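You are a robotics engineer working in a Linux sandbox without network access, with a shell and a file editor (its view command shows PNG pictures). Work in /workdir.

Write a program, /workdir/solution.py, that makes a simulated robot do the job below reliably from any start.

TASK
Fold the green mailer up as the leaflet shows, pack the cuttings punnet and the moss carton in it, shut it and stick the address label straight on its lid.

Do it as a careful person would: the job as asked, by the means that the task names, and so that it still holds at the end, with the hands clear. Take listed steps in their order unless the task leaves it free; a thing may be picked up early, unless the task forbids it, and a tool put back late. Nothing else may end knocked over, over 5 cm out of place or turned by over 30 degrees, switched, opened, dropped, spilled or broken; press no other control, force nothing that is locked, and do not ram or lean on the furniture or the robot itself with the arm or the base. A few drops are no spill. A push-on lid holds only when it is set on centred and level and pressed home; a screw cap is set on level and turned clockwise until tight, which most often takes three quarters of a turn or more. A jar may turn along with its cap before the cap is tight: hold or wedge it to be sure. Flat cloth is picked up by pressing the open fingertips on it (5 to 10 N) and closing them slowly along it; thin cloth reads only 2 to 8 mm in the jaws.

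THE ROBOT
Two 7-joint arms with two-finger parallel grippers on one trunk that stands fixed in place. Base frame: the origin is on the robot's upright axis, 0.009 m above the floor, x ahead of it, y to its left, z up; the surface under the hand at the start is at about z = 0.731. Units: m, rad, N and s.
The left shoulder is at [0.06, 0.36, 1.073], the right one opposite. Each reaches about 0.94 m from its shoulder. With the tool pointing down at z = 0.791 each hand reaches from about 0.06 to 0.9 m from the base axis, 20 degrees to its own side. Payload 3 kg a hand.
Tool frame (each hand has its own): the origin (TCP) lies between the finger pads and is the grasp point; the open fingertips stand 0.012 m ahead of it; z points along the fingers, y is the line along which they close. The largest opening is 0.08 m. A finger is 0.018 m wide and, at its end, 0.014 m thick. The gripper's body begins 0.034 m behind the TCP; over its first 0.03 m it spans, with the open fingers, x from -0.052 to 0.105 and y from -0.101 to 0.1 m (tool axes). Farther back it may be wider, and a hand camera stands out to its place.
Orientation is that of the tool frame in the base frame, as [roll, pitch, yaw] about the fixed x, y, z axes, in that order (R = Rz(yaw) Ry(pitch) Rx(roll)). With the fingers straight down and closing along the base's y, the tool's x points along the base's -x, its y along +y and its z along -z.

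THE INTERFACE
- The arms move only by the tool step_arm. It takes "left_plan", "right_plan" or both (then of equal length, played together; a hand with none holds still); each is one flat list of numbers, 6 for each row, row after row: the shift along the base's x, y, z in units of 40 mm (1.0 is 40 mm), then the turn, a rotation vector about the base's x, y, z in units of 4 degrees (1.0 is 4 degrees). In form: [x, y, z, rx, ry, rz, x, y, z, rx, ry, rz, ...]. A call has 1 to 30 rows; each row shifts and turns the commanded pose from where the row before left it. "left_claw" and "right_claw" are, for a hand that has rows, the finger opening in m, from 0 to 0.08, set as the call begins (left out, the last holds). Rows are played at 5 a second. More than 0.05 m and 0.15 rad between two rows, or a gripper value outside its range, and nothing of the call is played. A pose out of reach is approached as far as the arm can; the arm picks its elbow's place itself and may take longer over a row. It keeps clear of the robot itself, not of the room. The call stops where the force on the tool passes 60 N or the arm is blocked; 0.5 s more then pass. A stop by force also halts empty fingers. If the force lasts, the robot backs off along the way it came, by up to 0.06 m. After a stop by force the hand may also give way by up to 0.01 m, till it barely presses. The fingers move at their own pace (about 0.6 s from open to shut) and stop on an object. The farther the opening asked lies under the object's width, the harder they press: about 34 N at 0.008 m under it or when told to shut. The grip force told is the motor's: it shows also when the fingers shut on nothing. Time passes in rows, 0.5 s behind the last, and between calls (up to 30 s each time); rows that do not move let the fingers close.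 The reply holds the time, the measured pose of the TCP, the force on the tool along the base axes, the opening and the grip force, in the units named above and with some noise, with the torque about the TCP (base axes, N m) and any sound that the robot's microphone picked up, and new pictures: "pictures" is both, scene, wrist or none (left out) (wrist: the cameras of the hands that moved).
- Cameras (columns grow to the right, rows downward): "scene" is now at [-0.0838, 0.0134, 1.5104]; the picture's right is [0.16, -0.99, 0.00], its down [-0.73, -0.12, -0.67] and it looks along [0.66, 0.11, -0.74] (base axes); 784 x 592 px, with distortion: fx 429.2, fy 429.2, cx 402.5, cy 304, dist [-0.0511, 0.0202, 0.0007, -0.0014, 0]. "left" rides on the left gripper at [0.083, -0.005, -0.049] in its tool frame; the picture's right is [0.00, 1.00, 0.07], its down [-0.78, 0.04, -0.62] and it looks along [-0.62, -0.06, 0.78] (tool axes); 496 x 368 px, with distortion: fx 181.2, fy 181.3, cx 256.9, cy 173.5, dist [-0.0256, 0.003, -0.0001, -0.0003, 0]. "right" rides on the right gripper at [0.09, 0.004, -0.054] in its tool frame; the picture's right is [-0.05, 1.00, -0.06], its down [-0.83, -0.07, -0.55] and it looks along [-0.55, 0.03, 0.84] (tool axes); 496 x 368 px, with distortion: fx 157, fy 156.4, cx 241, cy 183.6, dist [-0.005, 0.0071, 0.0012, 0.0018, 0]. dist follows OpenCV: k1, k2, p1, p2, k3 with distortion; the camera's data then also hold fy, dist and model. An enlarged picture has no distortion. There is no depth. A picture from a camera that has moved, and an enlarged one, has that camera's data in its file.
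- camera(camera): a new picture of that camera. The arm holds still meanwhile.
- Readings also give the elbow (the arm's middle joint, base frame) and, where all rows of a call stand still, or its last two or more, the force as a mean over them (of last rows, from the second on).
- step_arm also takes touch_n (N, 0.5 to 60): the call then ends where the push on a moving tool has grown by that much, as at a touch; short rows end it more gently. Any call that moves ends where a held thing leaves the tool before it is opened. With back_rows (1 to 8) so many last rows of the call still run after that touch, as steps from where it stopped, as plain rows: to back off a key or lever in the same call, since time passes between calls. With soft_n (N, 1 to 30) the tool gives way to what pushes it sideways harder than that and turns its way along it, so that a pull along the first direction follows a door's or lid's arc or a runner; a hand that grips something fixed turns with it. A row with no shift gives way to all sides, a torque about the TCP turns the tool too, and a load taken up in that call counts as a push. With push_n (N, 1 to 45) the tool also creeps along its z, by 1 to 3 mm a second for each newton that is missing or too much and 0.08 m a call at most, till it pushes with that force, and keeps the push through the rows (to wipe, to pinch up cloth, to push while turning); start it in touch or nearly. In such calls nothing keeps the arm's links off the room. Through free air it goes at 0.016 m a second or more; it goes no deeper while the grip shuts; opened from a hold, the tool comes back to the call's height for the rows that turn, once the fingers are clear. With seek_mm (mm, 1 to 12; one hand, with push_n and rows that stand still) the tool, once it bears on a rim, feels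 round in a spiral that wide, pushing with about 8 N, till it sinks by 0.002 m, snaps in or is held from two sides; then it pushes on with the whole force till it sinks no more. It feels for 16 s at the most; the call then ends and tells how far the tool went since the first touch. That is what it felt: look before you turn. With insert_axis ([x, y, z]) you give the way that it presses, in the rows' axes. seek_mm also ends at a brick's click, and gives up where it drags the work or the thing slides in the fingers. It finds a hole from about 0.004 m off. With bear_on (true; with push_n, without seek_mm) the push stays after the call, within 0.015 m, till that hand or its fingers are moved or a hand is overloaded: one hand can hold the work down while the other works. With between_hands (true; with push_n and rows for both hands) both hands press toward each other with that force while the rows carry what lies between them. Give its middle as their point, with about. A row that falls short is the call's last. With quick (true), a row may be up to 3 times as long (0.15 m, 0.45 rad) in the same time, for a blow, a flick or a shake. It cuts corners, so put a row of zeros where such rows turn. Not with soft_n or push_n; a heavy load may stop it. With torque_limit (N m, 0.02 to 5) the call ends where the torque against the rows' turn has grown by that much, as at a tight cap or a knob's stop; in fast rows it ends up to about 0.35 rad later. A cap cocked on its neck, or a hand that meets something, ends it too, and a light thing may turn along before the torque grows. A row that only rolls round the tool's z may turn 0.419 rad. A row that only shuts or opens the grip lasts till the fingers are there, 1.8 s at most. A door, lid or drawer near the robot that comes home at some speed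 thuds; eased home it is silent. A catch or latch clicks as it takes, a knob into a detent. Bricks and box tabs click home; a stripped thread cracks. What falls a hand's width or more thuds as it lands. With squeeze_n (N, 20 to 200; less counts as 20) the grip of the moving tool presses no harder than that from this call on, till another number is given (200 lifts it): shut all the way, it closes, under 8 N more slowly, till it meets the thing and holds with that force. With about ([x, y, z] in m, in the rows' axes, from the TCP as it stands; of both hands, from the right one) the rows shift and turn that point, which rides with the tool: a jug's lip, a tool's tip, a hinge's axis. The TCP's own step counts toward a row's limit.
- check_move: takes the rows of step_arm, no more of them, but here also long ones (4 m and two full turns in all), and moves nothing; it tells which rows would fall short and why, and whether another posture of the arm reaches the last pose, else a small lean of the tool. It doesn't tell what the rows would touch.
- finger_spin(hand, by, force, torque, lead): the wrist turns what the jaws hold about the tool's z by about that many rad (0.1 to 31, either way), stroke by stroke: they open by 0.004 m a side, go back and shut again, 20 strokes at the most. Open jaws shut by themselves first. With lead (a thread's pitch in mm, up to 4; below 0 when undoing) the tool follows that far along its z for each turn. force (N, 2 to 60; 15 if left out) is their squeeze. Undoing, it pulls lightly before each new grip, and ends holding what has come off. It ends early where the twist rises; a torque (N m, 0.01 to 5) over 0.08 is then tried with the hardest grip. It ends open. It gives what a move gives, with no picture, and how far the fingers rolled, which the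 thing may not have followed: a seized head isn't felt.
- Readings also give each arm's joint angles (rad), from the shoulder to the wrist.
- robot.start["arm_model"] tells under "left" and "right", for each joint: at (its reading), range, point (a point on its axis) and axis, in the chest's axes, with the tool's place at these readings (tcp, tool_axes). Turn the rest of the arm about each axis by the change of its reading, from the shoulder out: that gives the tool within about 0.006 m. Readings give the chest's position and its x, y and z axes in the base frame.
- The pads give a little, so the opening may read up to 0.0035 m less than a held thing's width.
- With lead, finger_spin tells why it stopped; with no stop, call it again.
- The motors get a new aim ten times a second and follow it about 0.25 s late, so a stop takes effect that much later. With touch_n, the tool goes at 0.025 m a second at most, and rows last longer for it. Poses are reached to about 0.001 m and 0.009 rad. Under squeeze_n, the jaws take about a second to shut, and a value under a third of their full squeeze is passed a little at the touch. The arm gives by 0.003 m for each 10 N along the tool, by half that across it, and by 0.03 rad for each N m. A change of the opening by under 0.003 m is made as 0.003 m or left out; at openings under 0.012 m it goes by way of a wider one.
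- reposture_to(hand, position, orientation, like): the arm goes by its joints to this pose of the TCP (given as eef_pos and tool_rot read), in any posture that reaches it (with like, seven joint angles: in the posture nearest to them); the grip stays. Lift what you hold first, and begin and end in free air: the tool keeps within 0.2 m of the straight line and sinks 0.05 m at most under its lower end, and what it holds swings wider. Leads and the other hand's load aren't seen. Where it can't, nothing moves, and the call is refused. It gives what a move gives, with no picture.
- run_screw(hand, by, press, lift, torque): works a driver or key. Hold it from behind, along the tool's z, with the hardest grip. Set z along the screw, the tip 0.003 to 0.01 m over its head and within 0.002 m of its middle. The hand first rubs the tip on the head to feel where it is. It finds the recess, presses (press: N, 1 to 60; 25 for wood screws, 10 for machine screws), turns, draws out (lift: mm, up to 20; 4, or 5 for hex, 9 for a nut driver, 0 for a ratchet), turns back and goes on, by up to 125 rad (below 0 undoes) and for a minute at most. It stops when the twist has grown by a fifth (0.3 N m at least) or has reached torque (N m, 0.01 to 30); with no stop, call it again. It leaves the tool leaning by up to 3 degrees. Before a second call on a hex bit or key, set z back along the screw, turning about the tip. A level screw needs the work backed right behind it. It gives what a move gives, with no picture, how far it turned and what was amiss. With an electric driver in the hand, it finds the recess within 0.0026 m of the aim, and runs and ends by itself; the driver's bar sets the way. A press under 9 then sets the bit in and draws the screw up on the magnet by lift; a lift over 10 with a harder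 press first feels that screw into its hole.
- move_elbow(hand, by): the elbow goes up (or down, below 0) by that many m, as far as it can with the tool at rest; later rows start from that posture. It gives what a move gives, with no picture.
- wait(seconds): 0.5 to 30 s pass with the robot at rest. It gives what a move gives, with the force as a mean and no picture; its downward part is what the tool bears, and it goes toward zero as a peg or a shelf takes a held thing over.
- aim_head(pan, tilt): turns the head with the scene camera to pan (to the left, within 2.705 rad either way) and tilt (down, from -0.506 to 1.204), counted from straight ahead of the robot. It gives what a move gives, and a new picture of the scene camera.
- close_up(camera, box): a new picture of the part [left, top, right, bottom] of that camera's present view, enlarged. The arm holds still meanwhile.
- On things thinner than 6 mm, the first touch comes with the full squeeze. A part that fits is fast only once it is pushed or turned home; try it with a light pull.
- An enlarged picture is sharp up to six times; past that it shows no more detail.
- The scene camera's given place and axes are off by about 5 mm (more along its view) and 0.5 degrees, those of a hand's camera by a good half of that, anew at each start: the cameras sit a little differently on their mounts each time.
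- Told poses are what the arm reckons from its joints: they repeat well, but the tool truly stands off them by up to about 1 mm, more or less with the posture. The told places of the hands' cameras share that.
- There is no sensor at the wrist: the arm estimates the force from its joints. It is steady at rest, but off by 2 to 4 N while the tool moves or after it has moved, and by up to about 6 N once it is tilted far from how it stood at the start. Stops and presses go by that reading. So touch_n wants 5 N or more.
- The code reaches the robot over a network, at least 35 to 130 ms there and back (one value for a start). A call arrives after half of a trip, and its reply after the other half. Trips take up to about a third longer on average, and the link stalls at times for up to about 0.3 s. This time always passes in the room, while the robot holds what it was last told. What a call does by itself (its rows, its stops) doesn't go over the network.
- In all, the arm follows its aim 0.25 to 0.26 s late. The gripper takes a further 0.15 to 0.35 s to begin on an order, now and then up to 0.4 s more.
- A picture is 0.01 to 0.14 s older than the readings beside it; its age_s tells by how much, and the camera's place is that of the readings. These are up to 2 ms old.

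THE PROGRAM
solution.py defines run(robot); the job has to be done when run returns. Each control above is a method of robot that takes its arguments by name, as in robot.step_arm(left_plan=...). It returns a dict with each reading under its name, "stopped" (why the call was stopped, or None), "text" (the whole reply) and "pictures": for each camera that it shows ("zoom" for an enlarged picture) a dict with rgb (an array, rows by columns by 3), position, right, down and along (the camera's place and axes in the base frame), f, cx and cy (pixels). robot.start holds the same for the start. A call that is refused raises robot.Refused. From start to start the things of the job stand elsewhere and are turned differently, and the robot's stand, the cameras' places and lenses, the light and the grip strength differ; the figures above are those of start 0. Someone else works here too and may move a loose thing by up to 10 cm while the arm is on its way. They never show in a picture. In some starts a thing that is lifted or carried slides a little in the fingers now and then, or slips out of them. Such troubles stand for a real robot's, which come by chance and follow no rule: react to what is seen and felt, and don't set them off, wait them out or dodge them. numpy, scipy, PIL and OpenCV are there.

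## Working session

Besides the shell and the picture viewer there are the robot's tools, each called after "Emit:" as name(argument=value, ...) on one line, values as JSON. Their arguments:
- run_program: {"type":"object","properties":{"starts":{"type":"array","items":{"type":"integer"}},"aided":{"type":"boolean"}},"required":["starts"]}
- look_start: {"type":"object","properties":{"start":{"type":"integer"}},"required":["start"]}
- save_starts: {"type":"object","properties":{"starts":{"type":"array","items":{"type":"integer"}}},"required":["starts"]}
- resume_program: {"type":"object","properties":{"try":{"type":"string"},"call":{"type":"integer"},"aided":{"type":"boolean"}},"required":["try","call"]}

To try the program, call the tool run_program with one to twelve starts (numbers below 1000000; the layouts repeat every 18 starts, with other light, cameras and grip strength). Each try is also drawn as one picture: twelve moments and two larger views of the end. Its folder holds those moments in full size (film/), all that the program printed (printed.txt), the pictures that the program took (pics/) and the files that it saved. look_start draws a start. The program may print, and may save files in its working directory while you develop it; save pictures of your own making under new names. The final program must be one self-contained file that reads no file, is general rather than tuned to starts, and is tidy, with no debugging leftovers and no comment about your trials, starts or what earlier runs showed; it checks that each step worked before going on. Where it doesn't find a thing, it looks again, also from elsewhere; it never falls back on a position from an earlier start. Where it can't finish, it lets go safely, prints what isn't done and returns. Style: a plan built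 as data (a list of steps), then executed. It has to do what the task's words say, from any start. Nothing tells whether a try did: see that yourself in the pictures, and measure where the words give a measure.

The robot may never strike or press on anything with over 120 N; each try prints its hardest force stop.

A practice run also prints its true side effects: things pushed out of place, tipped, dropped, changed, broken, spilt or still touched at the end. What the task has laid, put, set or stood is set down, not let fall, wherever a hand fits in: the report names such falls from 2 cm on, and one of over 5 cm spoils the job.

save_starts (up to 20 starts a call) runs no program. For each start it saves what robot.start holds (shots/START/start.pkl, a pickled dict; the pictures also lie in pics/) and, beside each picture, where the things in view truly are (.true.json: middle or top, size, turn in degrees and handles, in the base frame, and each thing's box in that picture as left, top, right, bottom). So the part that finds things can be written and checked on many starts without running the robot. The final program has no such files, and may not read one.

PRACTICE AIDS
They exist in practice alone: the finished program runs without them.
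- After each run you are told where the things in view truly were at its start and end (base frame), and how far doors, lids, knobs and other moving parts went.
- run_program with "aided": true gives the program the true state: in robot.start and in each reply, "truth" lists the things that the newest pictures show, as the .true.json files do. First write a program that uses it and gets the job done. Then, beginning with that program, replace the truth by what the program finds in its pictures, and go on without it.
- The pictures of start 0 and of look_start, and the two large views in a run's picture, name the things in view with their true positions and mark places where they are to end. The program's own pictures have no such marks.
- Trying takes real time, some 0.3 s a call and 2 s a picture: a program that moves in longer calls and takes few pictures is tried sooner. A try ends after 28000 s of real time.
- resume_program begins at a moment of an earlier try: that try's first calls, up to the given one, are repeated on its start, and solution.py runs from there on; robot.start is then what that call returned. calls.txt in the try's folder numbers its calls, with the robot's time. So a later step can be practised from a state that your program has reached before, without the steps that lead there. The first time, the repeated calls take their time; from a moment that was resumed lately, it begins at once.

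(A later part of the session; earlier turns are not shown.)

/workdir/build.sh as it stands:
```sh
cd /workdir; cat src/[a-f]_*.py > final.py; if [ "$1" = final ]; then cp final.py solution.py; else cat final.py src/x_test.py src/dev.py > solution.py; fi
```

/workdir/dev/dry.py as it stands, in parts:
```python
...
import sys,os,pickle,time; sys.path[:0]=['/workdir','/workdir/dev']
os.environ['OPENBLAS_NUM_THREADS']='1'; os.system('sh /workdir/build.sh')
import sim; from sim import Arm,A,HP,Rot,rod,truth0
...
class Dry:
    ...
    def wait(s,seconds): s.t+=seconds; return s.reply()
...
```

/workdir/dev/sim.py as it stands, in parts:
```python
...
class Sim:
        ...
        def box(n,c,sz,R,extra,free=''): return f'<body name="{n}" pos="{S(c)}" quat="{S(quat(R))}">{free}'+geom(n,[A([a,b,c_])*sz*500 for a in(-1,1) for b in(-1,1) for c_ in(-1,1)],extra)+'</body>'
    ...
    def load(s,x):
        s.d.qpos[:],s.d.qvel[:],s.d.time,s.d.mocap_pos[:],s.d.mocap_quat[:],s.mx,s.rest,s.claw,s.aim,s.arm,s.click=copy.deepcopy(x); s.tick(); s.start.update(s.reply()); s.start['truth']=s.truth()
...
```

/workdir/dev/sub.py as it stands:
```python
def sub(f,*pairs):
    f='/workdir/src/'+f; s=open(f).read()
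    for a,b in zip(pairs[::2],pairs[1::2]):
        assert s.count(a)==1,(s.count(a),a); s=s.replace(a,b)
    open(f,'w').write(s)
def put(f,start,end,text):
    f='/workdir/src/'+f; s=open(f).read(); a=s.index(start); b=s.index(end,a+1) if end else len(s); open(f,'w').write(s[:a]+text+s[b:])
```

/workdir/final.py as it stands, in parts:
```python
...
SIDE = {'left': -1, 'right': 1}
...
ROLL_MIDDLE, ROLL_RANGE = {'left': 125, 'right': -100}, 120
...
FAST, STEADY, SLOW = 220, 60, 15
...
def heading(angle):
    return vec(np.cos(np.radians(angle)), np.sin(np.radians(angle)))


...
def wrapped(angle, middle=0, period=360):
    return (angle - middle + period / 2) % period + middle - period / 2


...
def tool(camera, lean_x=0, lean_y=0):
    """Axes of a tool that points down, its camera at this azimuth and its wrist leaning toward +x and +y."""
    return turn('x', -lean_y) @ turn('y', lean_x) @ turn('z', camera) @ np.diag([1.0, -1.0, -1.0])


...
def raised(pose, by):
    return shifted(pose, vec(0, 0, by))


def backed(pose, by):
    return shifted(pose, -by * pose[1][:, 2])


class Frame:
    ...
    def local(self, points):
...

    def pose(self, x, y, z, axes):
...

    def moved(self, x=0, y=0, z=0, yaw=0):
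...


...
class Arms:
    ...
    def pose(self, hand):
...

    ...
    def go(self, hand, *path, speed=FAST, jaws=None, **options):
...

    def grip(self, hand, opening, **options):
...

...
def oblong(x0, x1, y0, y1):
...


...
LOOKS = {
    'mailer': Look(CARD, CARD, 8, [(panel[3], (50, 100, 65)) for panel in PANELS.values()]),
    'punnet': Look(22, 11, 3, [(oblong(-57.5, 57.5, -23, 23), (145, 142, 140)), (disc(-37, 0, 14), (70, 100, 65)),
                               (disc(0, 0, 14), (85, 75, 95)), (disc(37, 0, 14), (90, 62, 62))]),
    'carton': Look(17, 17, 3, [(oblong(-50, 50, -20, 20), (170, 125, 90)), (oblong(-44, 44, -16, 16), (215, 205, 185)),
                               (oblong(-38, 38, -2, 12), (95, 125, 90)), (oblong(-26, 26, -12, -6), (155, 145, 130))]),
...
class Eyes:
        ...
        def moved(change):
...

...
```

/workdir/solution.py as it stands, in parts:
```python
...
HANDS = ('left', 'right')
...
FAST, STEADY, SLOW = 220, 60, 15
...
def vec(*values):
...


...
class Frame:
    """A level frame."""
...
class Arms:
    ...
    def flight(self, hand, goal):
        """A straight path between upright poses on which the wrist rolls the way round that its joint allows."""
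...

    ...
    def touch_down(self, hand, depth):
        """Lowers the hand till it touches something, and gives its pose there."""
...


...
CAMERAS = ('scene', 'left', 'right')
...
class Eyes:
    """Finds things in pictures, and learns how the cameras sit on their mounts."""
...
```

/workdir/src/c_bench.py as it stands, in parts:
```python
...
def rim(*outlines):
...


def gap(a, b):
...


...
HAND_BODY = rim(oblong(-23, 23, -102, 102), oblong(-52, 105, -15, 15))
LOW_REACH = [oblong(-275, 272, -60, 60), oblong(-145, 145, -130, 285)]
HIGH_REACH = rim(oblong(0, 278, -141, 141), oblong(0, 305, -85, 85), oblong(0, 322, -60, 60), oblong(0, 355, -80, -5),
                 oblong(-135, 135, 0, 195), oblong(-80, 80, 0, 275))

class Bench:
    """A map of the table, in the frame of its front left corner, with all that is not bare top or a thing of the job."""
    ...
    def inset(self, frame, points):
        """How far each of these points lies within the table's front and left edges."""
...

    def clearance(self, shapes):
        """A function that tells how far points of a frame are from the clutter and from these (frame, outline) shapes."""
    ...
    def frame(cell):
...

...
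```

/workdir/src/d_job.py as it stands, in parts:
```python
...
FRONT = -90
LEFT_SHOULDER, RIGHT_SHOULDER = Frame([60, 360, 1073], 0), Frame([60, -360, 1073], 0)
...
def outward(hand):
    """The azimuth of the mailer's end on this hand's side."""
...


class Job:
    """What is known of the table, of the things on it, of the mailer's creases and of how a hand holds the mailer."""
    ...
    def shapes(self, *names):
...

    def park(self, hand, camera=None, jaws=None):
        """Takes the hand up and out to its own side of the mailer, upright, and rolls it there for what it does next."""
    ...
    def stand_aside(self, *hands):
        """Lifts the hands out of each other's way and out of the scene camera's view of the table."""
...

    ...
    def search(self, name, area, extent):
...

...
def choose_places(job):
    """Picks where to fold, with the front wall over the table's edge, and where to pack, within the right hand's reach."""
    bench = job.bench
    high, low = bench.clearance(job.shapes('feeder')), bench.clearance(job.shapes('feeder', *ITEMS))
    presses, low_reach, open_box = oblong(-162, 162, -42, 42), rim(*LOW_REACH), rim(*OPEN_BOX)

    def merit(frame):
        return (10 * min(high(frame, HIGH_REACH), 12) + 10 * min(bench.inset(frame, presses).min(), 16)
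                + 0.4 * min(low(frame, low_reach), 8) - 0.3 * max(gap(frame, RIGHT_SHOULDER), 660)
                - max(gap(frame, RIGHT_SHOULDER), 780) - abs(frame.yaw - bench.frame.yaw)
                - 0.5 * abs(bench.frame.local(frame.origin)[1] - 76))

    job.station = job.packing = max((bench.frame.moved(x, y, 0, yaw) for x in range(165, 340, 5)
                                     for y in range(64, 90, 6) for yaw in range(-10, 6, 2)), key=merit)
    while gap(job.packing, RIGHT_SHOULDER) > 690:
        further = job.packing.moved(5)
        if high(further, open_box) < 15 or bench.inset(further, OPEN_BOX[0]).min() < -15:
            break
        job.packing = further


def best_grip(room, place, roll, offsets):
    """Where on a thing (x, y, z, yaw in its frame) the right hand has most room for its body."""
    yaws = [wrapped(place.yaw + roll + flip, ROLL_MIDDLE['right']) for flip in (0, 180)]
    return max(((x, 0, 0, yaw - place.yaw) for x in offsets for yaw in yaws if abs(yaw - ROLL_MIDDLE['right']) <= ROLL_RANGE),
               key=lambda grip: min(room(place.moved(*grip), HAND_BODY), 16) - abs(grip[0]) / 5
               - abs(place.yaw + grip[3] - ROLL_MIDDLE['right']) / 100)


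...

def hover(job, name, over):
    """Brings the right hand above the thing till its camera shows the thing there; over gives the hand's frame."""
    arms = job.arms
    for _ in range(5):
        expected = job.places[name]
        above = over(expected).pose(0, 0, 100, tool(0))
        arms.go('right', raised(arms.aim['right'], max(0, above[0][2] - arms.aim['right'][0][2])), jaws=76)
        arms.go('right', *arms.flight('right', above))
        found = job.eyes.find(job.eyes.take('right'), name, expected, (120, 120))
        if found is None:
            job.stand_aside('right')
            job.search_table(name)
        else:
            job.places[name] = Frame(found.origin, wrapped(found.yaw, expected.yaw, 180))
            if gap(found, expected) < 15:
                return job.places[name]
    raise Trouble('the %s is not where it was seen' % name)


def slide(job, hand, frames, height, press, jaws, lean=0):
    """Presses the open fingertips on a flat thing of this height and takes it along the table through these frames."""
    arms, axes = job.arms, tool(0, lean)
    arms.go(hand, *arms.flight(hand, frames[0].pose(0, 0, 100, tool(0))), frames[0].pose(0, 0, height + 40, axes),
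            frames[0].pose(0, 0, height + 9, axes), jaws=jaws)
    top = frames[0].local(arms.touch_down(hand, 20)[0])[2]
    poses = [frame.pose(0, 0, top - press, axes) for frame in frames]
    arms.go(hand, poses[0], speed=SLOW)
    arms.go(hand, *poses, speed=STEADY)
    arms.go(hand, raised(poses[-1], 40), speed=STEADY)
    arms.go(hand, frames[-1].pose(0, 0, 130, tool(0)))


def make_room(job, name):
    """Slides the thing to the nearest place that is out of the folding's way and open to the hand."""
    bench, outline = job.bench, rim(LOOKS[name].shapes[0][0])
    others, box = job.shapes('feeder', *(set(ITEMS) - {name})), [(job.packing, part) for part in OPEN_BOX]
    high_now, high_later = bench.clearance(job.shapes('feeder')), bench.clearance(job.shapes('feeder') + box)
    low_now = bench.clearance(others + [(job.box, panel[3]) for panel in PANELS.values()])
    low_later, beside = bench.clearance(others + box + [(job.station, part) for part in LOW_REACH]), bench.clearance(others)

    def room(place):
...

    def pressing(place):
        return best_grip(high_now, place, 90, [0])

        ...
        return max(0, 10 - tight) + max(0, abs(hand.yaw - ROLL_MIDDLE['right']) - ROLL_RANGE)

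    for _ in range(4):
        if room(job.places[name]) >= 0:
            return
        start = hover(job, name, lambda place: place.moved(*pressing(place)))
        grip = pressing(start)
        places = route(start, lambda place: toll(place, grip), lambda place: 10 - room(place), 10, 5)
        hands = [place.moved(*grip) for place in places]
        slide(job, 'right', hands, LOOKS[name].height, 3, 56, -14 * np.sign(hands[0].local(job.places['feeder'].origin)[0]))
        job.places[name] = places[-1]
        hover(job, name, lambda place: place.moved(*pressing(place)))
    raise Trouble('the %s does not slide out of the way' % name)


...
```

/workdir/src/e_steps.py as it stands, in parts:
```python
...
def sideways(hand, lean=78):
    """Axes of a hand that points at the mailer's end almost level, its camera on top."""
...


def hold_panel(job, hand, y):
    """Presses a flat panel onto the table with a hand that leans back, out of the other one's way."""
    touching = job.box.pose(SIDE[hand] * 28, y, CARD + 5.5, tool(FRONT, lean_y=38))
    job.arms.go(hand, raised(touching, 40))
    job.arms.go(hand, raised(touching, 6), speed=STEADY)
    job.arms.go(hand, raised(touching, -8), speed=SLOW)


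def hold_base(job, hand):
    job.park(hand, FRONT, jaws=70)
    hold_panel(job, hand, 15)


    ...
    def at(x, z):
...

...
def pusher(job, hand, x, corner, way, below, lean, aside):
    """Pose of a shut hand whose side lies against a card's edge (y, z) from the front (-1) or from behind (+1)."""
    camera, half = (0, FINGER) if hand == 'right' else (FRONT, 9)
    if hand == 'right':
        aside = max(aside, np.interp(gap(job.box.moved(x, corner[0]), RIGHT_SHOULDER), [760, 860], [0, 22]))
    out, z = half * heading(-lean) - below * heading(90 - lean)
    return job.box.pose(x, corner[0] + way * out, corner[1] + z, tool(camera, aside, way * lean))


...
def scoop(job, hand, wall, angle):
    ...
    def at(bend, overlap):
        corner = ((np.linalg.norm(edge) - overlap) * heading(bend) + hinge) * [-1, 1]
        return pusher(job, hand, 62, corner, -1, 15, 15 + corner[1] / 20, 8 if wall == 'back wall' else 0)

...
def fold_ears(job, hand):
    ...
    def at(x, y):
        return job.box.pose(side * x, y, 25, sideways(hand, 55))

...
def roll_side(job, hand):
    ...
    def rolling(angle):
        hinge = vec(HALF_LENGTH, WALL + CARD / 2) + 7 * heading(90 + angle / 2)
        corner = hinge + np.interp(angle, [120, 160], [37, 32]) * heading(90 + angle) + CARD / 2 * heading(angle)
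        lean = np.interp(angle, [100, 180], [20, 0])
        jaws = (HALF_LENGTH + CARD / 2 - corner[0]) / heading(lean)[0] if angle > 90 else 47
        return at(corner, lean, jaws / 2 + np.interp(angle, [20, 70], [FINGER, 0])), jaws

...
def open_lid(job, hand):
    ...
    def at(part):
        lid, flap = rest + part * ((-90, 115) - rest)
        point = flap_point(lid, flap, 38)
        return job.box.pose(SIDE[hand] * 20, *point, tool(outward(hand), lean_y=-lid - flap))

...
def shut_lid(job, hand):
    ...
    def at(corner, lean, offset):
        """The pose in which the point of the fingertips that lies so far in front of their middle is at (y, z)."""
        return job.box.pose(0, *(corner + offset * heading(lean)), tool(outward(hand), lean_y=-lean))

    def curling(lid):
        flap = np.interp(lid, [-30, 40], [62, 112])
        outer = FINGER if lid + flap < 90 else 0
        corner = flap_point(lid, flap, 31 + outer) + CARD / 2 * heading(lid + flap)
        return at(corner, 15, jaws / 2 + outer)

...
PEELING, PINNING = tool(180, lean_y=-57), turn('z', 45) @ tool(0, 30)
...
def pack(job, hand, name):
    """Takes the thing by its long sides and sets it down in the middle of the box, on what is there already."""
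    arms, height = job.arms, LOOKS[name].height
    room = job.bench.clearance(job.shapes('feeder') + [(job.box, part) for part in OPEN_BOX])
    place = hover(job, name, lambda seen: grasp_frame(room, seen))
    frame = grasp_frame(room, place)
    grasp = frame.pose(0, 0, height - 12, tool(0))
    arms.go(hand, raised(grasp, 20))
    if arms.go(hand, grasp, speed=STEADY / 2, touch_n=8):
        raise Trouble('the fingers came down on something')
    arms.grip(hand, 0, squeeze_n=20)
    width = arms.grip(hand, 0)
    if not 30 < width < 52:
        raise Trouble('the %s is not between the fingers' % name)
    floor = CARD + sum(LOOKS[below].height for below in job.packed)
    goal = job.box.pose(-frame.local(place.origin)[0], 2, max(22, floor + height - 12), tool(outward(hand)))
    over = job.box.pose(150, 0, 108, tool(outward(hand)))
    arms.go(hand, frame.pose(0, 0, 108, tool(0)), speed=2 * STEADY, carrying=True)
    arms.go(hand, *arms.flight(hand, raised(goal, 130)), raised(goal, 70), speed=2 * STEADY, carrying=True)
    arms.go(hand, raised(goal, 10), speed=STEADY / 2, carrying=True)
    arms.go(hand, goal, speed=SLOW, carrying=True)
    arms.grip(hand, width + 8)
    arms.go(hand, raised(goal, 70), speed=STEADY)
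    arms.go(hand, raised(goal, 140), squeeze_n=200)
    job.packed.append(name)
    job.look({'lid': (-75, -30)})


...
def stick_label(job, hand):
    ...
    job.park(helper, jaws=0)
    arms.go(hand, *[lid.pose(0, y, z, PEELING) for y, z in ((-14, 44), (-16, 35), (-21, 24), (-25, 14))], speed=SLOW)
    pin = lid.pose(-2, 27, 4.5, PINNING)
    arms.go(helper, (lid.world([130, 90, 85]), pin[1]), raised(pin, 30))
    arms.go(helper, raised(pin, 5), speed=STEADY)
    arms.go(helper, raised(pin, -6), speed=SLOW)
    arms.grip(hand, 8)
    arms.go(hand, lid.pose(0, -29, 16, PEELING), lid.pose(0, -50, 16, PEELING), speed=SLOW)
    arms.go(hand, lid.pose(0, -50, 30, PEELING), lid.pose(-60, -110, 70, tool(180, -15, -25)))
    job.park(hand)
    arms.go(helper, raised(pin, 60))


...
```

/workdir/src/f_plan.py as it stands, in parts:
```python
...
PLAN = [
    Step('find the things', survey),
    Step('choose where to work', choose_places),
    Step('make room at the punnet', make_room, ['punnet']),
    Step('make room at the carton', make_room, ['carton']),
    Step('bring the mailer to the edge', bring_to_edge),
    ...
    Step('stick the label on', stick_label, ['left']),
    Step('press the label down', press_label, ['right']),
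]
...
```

```bash
cd /workdir/dev && python3 - <<'E'
from sub import *
sub('c_bench.py','''rim(oblong(0, 278, -141, 141), oblong(0, 305, -85, 85), oblong(0, 322, -60, 60), oblong(0, 355, -80, -5),
                 oblong(-135, 135, 0, 195), oblong(-80, 80, 0, 275))''','''rim(oblong(0, 240, -141, 141), oblong(0, 272, -60, 60), oblong(0, 355, -80, -5), oblong(-135, 135, 0, 275))''')
put('d_job.py','    def merit(frame):','    while gap(job.packing','''    def merit(frame):
        overhang = 114.5 - bench.inset(frame, [(62, 0)])[0]
        cramp = min(gap(frame.moved(x, -45), LEFT_SHOULDER) for x in (-70, -160, -250))
        stretch = gap(frame.moved(80, -20), RIGHT_SHOULDER)
        musts = high(frame, HIGH_REACH) - 12, bench.inset(frame, presses).min() - 16, overhang - 24, 775 - stretch
        return (10 * np.minimum(musts, 0).sum() + 2 * min(cramp, 320) + 0.4 * min(low(frame, low_reach), 8)
                - 0.3 * max(stretch, 590) - abs(frame.yaw - bench.frame.yaw) - 0.5 * abs(overhang - 38))

    job.station = job.packing = max((bench.frame.moved(x, y, 0, yaw) for x in range(165, 340, 5)
                                     for y in range(64, 104, 4) for yaw in range(-10, 6, 2)), key=merit)
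''')
put('d_job.py','def best_grip','def hover','''def best_grip(room, place, rolls, offsets):
    """Where on a thing (x, y, z, yaw in its frame) the right hand has most room for its body; the first roll is preferred."""
    def merit(grip):
        hand = place.moved(*grip)
        strain = abs(hand.yaw - ROLL_MIDDLE['right'])
        return (min(room(hand, HAND_BODY), 16) - abs(grip[0]) / 5 - abs(wrapped(grip[3] - rolls[0], 0, 180)) / 10
                - strain / 100 - 10 * max(0, strain - ROLL_RANGE))

    return max(((x, 0, 0, wrapped(place.yaw + roll + flip, ROLL_MIDDLE['right']) - place.yaw)
                for x in offsets for roll in rolls for flip in (0, 180)), key=merit)


def grasp_frame(room, place):
    return place.moved(*best_grip(room, place, [0], range(-20, 21, 5)))


''')
sub('d_job.py',"best_grip(high_now, place, 90, [0])","best_grip(high_now, place, [90, 0], [0])",
'''        slide(job, 'right', hands, LOOKS[name].height, 3, 56, -14 * np.sign(hands[0].local(job.places['feeder'].origin)[0]))''',
'''        away = -np.sign(hands[0].local(job.places['feeder'].origin)[0])
        lean = 18 * away if min(high_now(hand, HAND_BODY) for hand in hands) < 5 else 0
        slide(job, 'right', hands, LOOKS[name].height, 3, 56 if abs(heading(grip[3])[1]) > 0.5 else 14, lean)''')
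sub('e_steps.py','''        aside = max(aside, np.interp(gap(job.box.moved(x, corner[0]), RIGHT_SHOULDER), [760, 860], [0, 22]))''',
'''        aside = max(aside, np.interp(gap(job.box, RIGHT_SHOULDER), [660, 760], [0, 20]))''',
"return job.box.pose(side * x, y, 25, sideways(hand, 55))","return job.box.pose(side * x, y, 25, sideways(hand, np.interp(x, [110, 150], [55, 44])))",
"return job.box.pose(SIDE[hand] * 20, *point, tool(outward(hand), lean_y=-lid - flap))","return job.box.pose(SIDE[hand] * 20, *point, tool(outward(hand), SIDE[hand] * 20, -lid - flap))",
"return job.box.pose(0, *(corner + offset * heading(lean)), tool(outward(hand), lean_y=-lean))",
"y, z = corner + offset * heading(lean) + 3 * heading(90 + lean)\n        return job.box.pose(SIDE[hand] * 8, y, z, tool(outward(hand), SIDE[hand] * 20, -lean))",
'''    arms.go(hand, lid.pose(0, -50, 30, PEELING), lid.pose(-60, -110, 70, tool(180, -15, -25)))
    job.park(hand)
    arms.go(helper, raised(pin, 60))
''','''    arms.go(helper, backed(pin, 50), speed=2 * STEADY)
    job.park(helper)
    job.stand_aside(helper)
    arms.go(hand, lid.pose(0, -40, 50, PEELING), lid.pose(30, 0, 80, tool(180, 35, -25)), lid.pose(0, 20, 90, tool(180)))
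    job.park(hand)
''')
E
cd ..; time python3 dev/dry.py all v
```

```text
0 station 270,76,0 (753) pack +100 (690) 731s 354 calls
    slide left 117,193,142 > 249,59,196 > 364,67,244
    slide left 179,219,64 > 148,142,88 > 150,76,103
  tune the cameras: repl
1 station 220,76,0 (667) pack +0 (667) 717s 351 calls
    slide right 584,55,-202 > 582,45,-202 > 590,33,-197
    slide left 119,97,81 > 105,81,81 > 100,76,78
  crease the front and back walls: near(0.006,side-/body)
  stick the label on: x142
2 station 255,76,0 (848) pack +145 (734) 736s 361 calls
    slide right 598,70,-177 > 608,69,-182 > 617,58,-182
    slide left 146,163,121 > 124,113,103 > 135,76,99
  fold the right ears in: feeder(10,body)
    slide left 400,76,459 > 390,96,459 > 370,116,459
  press the label down: r(-0.004,2)
3 station 255,76,0 (715) pack +30 (688) 718s 351 calls
    slide left 304,98,175 > 202,70,127 > 135,76,80
  roll the left wall in: near(0.01,side-/side+)
    slide left 285,76,440 > 285,86,440 > 285,86,440
  stick the label on: x141
4 station 285,64,-2 (863) pack +135 (765) 734s 361 calls
    slide right 598,97,-148 > 608,69,-138 > 624,53,-133
    slide left 196,114,125 > 162,92,107 > 165,68,101
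  fold the right ears in: feeder(9,body)
  shut the lid: r(-0.021,4)
    slide left 420,59,461 > 410,70,461 > 410,70,461
5 station 265,64,-2 (745) pack +70 (686) 740s 357 calls
    slide right 488,169,-72 > 444,49,-152 > 668,39,-192
  make room at the punnet: feeder(-3,block) 13s cpu
    slide left 187,85,12 > 319,69,54 > 385,60,88
  tune the cameras: repl
  fold the right ears in: feeder(11,body)
  roll the left wall in: near(0.003,side-/side+)
  stick the label on: x147
6 station 245,84,-6 (744) pack +75 (688) 725s 355 calls
    slide right 495,39,-161 > 565,34,-176 > 635,40,-181
    slide left 360,159,77 > 368,116,89 > 364,71,98
  fold the right ears in: feeder(4,wrist)
  stick the label on: x142
7 station 255,76,0 (765) pack +90 (690) 703s 345 calls
    slide left 154,109,77 > 139,95,77 > 135,76,80
  crease the front and back walls: near(-0.005,side-/body)
  fold the right ears in: feeder(10,body)
8 station 245,76,0 (811) pack +150 (689) 741s 363 calls
    slide right 561,94,-179 > 591,92,-179 > 611,91,-179
    slide left 291,94,211 > 184,73,151 > 125,76,94
  tune the cameras: repl
  fold the right ears in: feeder(9,body)
    slide left 395,76,94 > 375,86,94 > 365,96,94
  stick the label on: x158
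9 station 180,80,-2 (651) pack +0 (651) 745s 365 calls
    slide right 541,78,-213 > 514,71,-203 > 517,57,-193
    slide left 145,163,151 > 217,73,199 > 287,78,241
    slide left 71,182,61 > 63,125,73 > 60,84,84
  tune the cameras: repl
  crease the front and back walls: x136
  raise the front wall: x162
  pack the punnet: feeder(11,body)
    slide left 195,79,444 > 196,99,444 > 206,109,444
  stick the label on: repl x117
10 station 260,96,-8 (732) pack +55 (688) 734s 362 calls
    slide right 683,89,-120 > 698,76,-120 > 713,62,-115
    slide left 200,186,86 > 155,139,92 > 141,113,95
  fold the right ears in: feeder(10,body)
  roll the left wall in: near(-0.001,side-/side+)
  fold the left wing: repl
    slide left 314,88,455 > 337,105,455 > 348,114,455
  stick the label on: x148
11 station 285,76,0 (700) pack +15 (687) 719s 351 calls
    slide right 559,92,-72 > 591,76,-67 > 618,68,-62
    slide left 425,234,130 > 412,147,100 > 405,76,79
  tune the cameras: repr
  crease the front and back walls: near(0.007,side-/body)
  fold the right ears in: feeder(10,body)
  stick the label on: x151
12 station 180,76,0 (720) pack +35 (688) 722s 353 calls
    slide left 342,109,199 > 161,71,139 > 60,76,83
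  bring the mailer to the edge: feeder(6,body)
  tune the cameras: repl
  crease the front and back walls: x137
  raise the front wall: x163
  fold the right ears in: feeder(10,body)
  pack the punnet: feeder(6,body)
    slide left 215,76,83 > 215,106,83 > 215,136,83
  stick the label on: x150
13 station 255,76,0 (686) pack +0 (686) 700s 340 calls
    slide left 321,206,117 > 355,131,99 > 375,76,89
  stick the label on: x152
14 station 250,100,-10 (803) pack +135 (688) 749s 371 calls
    slide right 735,160,-74 > 745,151,-69 > 746,141,-69
    slide right 599,61,-154 > 582,46,-139 > 592,49,-129
  make room at the carton: feeder(9,block)
    slide left 397,188,135 > 389,125,111 > 368,79,92
  crease the front and back walls: x154
  fold the right ears in: feeder(11,body)
    slide left 383,77,452 > 388,106,452 > 382,128,452
  stick the label on: x152
15 station 185,96,-10 (766) pack +85 (688) 720s 351 calls
    slide left 322,154,77 > 303,97,77 > 303,75,86
  crease the front and back walls: x123
  raise the front wall: x148
  fold the right ears in: feeder(8,wrist)
    slide left 269,81,446 > 276,121,446 > 283,160,446
  stick the label on: x124
16 station 230,76,0 (673) pack +0 (673) 723s 350 calls
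    slide right 541,123,-63 > 525,90,-78 > 541,64,-93
    slide left 69,173,65 > 93,92,83 > 110,76,86
  crease the front and back walls: near(0.002,side-/body)
  stick the label on: near(0.008,wrist/body)
17 station 220,76,0 (665) pack +0 (665) 717s 350 calls
    slide right 723,243,-184 > 733,233,-184 > 733,223,-184
  make room at the punnet: feeder(5,body) wall(-5,wrist)
    slide left 373,164,81 > 366,104,81 > 340,76,87
  crease the front and back walls: near(0.01,side-/body)
  pack the punnet: wall(4,body)
  stick the label on: x149
real	1m11.652s
user	2m19.475s
sys	0m0.580s
```

```bash
cd /workdir/dev && python3 - <<'E'
from sub import *
sub('c_bench.py','oblong(0, 240, -141, 141), oblong(0, 272, -60, 60)','oblong(0, 243, -141, 141), oblong(0, 282, -60, 60)')
sub('f_plan.py',"press_label, ['right']","press_label, ['left']")
put('d_job.py','def slide(','def make_room','''def slide(job, hand, frames, height, press, jaws):
    """Presses the open fingertips on a flat thing of this height and takes it along the table through these frames."""
    arms, room = job.arms, job.bench.clearance(job.shapes('feeder'))

    def touching(frame):
        """Close by the feeder, the hand leans away from it."""
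        lean = np.interp(room(frame, HAND_BODY), [-8, 4], [-18, 0]) * np.sign(frame.local(job.places['feeder'].origin)[0])
        return frame.pose(0, 0, height + 9 * abs(heading(lean)[1]), tool(0, lean))

    poses = [touching(frame) for frame in frames]
    arms.go(hand, *arms.flight(hand, frames[0].pose(0, 0, 120, tool(0))), raised(poses[0], 40), raised(poses[0], 8), jaws=jaws)
    depth = poses[0][0][2] - arms.touch_down(hand, 20)[0][2] + press
    arms.go(hand, raised(poses[0], -depth), speed=SLOW)
    arms.go(hand, *[raised(pose, -depth) for pose in poses], speed=STEADY)
    arms.go(hand, raised(poses[-1], 40), speed=STEADY)
    arms.go(hand, frames[-1].pose(0, 0, 130, tool(0)))


''')
sub('d_job.py','''        hands = [place.moved(*grip) for place in places]
        away = -np.sign(hands[0].local(job.places['feeder'].origin)[0])
        lean = 18 * away if min(high_now(hand, HAND_BODY) for hand in hands) < 5 else 0
        slide(job, 'right', hands, LOOKS[name].height, 3, 56 if abs(heading(grip[3])[1]) > 0.5 else 14, lean)''',
'''        jaws = 56 if abs(heading(grip[3])[1]) > 0.5 else 14
        slide(job, 'right', [place.moved(*grip) for place in places], LOOKS[name].height, 3, jaws)''')
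sub('e_steps.py',"SIDE[hand] * 28, y,","SIDE[hand] * 34, y,","job.park(hand, FRONT, jaws=70)","job.park(hand, FRONT, jaws=64)","pusher(job, hand, 62,","pusher(job, hand, 67,",
"np.interp(angle, [100, 180], [20, 0])","np.interp(angle, [100, 180], [20, 3])",
"return at(corner, 15, jaws / 2 + outer)","return at(corner, np.interp(lid, [-50, -30], [25, 15]), jaws / 2 + outer)",
"    over = job.box.pose(150, 0, 108, tool(outward(hand)))\n","")
E
cd ..; cat > src/dev.py <<'E'


# ======================================================== dev hooks
import pickle, time
FIX = True
FIRST, LAST, STATE = 0, 99, None
NAMES = {'mailer': 'green mailer', 'punnet': 'cuttings punnet', 'carton': 'moss carton', 'feeder': 'address label', 'label': 'address label'}
DEV = {'T': {}, 'fresh': set(), 'n': 0, 'pic': 0, 'data': [], 'was': {}, 't': 0, 'fmax': {h: 0 for h in HANDS}}


def log(*a):
    with open('log.txt', 'a') as f:
        print('%d %.0fs' % (DEV['n'], DEV['t']), *a, file=f)


def short(k):
    return ''.join(w[0] for w in k.split())


class Listen:
    def __init__(self, robot):
        self.r = robot

    def __getattr__(self, name):
        f = getattr(self.r, name)
        if name in ('start', 'Refused'):
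            return f

        def call(**kw):
            DEV['n'] += 1
            r = f(**kw)
            DEV['t'] = r.get('time_s', DEV['t'])
            if name == 'step_arm':
                DEV['fresh'] = set()
                for h in HANDS:
                    DEV['fmax'][h] = max(DEV['fmax'][h], round(np.linalg.norm(r[h + '_force'])))
            for t in r.get('truth') or []:
                k = t['name'].replace('green mailer ', ''); DEV['T'][k] = t; DEV['fresh'].add(k)
            if r.get('pictures'):
                DEV['pic'] += 1
                for c, p in r['pictures'].items():
                    p['file'] = '%03d_%s' % (DEV['pic'], c)
            for l in r.get('text', '').split('\n'):
                if re.search('heard|out of reach|stopped', l) and not ('touch_n' in kw and 'touch' in l):
                    log('  >', l[:130])
            return r
        return call


def plain(f):
    return f and (f.origin.round(2).tolist(), round(f.yaw, 2))


def keep(kind, **kw):
    DEV['data'].append(dict(kind=kind, n=DEV['n'], step=DEV.get('step'), T={k: dict(v) for k, v in DEV['T'].items()}, fresh=set(DEV['fresh']), **kw))
    pickle.dump(DEV['data'], open('data.pkl', 'wb'))


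_find, _look, _fit, _attempt, _run = Eyes.find, Job.look, Eyes.fit, attempt, run


def dev_fit(self, pictures, box, angles, leeway, calibrate=False):
    before = dict(self.errors)
    r = _fit(self, pictures, box, angles, leeway, calibrate)
    DEV['agree'] = r[2]
    if calibrate:
        keep('calib', files=[p.data['file'] for p in pictures], box=plain(box), errors=before)
        t = DEV['T'].get('green mailer')
        log('  calib %.2f' % r[2], t and ((r[0].origin - 1000 * vec(*t['centre'][:2], t['foot_top_z'][0])).round(1), round(wrapped(r[0].yaw - t['yaw']), 1)))
    return r


def dev_find(self, picture, name, area, extent, *a, **kw):
    f, t = _find(self, picture, name, area, extent, *a, **kw), DEV['T'].get(NAMES[name])
    keep('find', file=picture.data['file'], name=name, area=plain(area), extent=extent, errors=dict(self.errors), found=plain(f))
    log('  find', name, picture.data['file'], f and '%.2f' % getattr(f, 'score', 0),
        *((f.local(1000 * vec(*t['centre']))[:2].round(), round(wrapped(t['yaw'] - f.yaw, 0, 180))) if f and t else ()))
    return f


def dev_look(self, worked=None):
    prior, angles, failed = plain(self.box), dict(self.angles), None
    try:
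        _look(self, worked)
    except Trouble as e:
        failed = e
    keep('look', files=['%03d_%s' % (DEV['pic'] - 2 + i, c) for i, c in enumerate(CAMERAS)], box=prior, angles=angles, worked=worked, errors=dict(self.eyes.errors))
    T, out = DEV['T'], ''
    if 'green mailer' in DEV['fresh']:
        t = T['green mailer']
        d, dy = self.box.local(1000 * vec(*t['centre']))[:2], wrapped(t['yaw'] - self.box.yaw)
        out = 'd=%.1f,%.1f,%.1f%s' % (*d, dy, ' tilt%d' % t['tilt'] if t['tilt'] else '')
        if FIX and (np.abs(d).max() > 2.5 or abs(dy) > 1.5):
            self.box = Frame([*1000 * vec(*t['centre'][:2]), self.box.origin[2]], t['yaw']); out += '!'
    for k in self.angles:
        now = T[k]['now'] if k in DEV['fresh'] else self.angles[k]
        bad = abs(now - self.angles[k]) > 6 and 'top' not in k and 'inner' not in k
        if bad or abs(now - DEV['was'].get(k, 0)) > 4:
            DEV['was'][k] = now; out += ' %s=%.0f' % (short(k), now) + ('(%.0f)' % self.angles[k] if bad else '' if k in DEV['fresh'] else '?')
        if bad and FIX:
            self.angles[k] = now
    log('  look %03d %.2f' % (DEV['pic'] - 2, DEV['agree']), out, 'FAILED' if failed else '')
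    if failed and not (FIX and T):
        raise failed


def attempt(job, step):
    i = PLAN.index(step)
    if not FIRST <= i <= LAST:
        return True
    if i == FIRST and STATE:
        s = STATE; F = lambda p: p and Frame(*p)
        job.box, job.station, job.packing, job.angles, job.packed = F(s['box']), F(s['station']), F(s['packing']), s['angles'], s['packed']
        job.places = {k: F(v) for k, v in s['places'].items()}; job.eyes.errors = {k: vec(*v) for k, v in s['errors'].items()}
        job.hold = s['hold'] and (globals()[s['hold'][0]], s['hold'][1]); job.arms.aim = {h: (vec(*a[0]), vec(*a[1])) for h, a in s['aim'].items()}
        job.bench = Bench.__new__(Bench); job.bench.frame = F(s['table']); job.bench.clutter = cv2.imdecode(np.frombuffer(s['clutter'], np.uint8), 0)
    DEV['step'] = step.name
    log('STEP', i, step.name, '| before:', *DEV['fmax'].values()); DEV['fmax'] = {h: 0 for h in HANDS}
    if job.bench:
        keep('state', index=i, state=dict(box=plain(job.box), station=plain(job.station), packing=plain(job.packing), angles={k: round(float(v), 1) for k, v in job.angles.items()}, packed=list(job.packed),
             places={k: plain(v) for k, v in job.places.items()}, errors={k: v.round(4).tolist() for k, v in job.eyes.errors.items()}, hold=job.hold and (job.hold[0].__name__, job.hold[1]),
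             aim={h: (a[0].tolist(), a[1].tolist()) for h, a in job.arms.aim.items()}, table=plain(job.bench.frame), clutter=cv2.imencode('.png', job.bench.clutter)[1].tobytes()))
    return _attempt(job, step)


Eyes.find, Job.look, Eyes.fit = dev_find, dev_look, dev_fit
_print = print


def print(*a, **kw):
    _print(*a, **kw)
    if not kw:
        log('!!', *a)


def run(robot):
    robot = Listen(robot)
    if STATE:
        robot.r.start.update(robot.wait(seconds=0.5))
    _run(robot)
    log('END')
E
cat > dev/set.py <<'E'
"""python3 dev/set.py [first=N last=N from=RUN_startS fix=0 tries=N]: builds the dev solution; prints the call to resume from."""
import sys,os,pickle,re
o=dict(a.split('=') for a in sys.argv[1:]); os.system('sh /workdir/build.sh'); s=open('/workdir/solution.py').read(); st=None; first=int(o.get('first',0))
if 'from' in o:
    d=[d for d in pickle.load(open('/workdir/runs/%s/data.pkl'%o['from'],'rb')) if d['kind']=='state' and d['index']==int(o.get('was',first))][0]; st=d['state']; print('resume',o['from'],'call',d['n'],d['step'])
s=s.replace('FIRST, LAST, STATE = 0, 99, None','FIRST, LAST, STATE = %d, %s, %r\nTRIES = %s'%(first,o.get('last',99),st,o.get('tries','TRIES'))).replace('FIX = True','FIX = %s'%bool(int(o.get('fix',1))))
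open('/workdir/solution.py','w').write(s)
E
python3 dev/dry.py 4,5,7,10; python3 dev/set.py last=6 tries=1
```

```text
4 station 285,64,-2 (863) pack +135 (765) 731s 361 calls
  make room at the carton: feeder(4,block)
  fold the right ears in: feeder(9,body)
  shut the lid: r(-0.003,4)
5 station 255,68,-2 (755) pack +80 (688) 737s 358 calls
  make room at the punnet: feeder(7,block) 13s cpu
  bring the mailer to the edge: repr
  tune the cameras: repl
  stick the label on: x151
7 station 255,76,0 (765) pack +90 (690) 701s 345 calls
  crease the front and back walls: near(0.0,side-/body)
  fold the right ears in: feeder(10,body)
10 station 255,96,-8 (735) pack +60 (687) 732s 361 calls
  crease the front and back walls: x169
  stick the label on: x147
```

```bash
cd /workdir && ls && wc -l src/*.py && cat build.sh dev/set.py
```

```text
build.sh
dev
final.py
joints.txt
mont.py
pics
runs
shots
solution.py
src
src_v1
start0
  209 src/a_motion.py
  293 src/b_vision.py
   74 src/c_bench.py
  297 src/d_job.py
  141 src/dev.py
  454 src/e_steps.py
   67 src/f_plan.py
    0 src/x_test.py
 1535 total
cd /workdir; cat src/[a-f]_*.py > final.py; if [ "$1" = final ]; then cp final.py solution.py; else cat final.py src/x_test.py src/dev.py > solution.py; fi
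"""python3 dev/set.py [first=N last=N from=RUN_startS fix=0 tries=N]: builds the dev solution; prints the call to resume from."""
import sys,os,pickle,re
o=dict(a.split('=') for a in sys.argv[1:]); os.system('sh /workdir/build.sh'); s=open('/workdir/solution.py').read(); st=None; first=int(o.get('first',0))
if 'from' in o:
    d=[d for d in pickle.load(open('/workdir/runs/%s/data.pkl'%o['from'],'rb')) if d['kind']=='state' and d['index']==int(o.get('was',first))][0]; st=d['state']; print('resume',o['from'],'call',d['n'],d['step'])
s=s.replace('FIRST, LAST, STATE = 0, 99, None','FIRST, LAST, STATE = %d, %s, %r\nTRIES = %s'%(first,o.get('last',99),st,o.get('tries','TRIES'))).replace('FIX = True','FIX = %s'%bool(int(o.get('fix',1))))
open('/workdir/solution.py','w').write(s)
```

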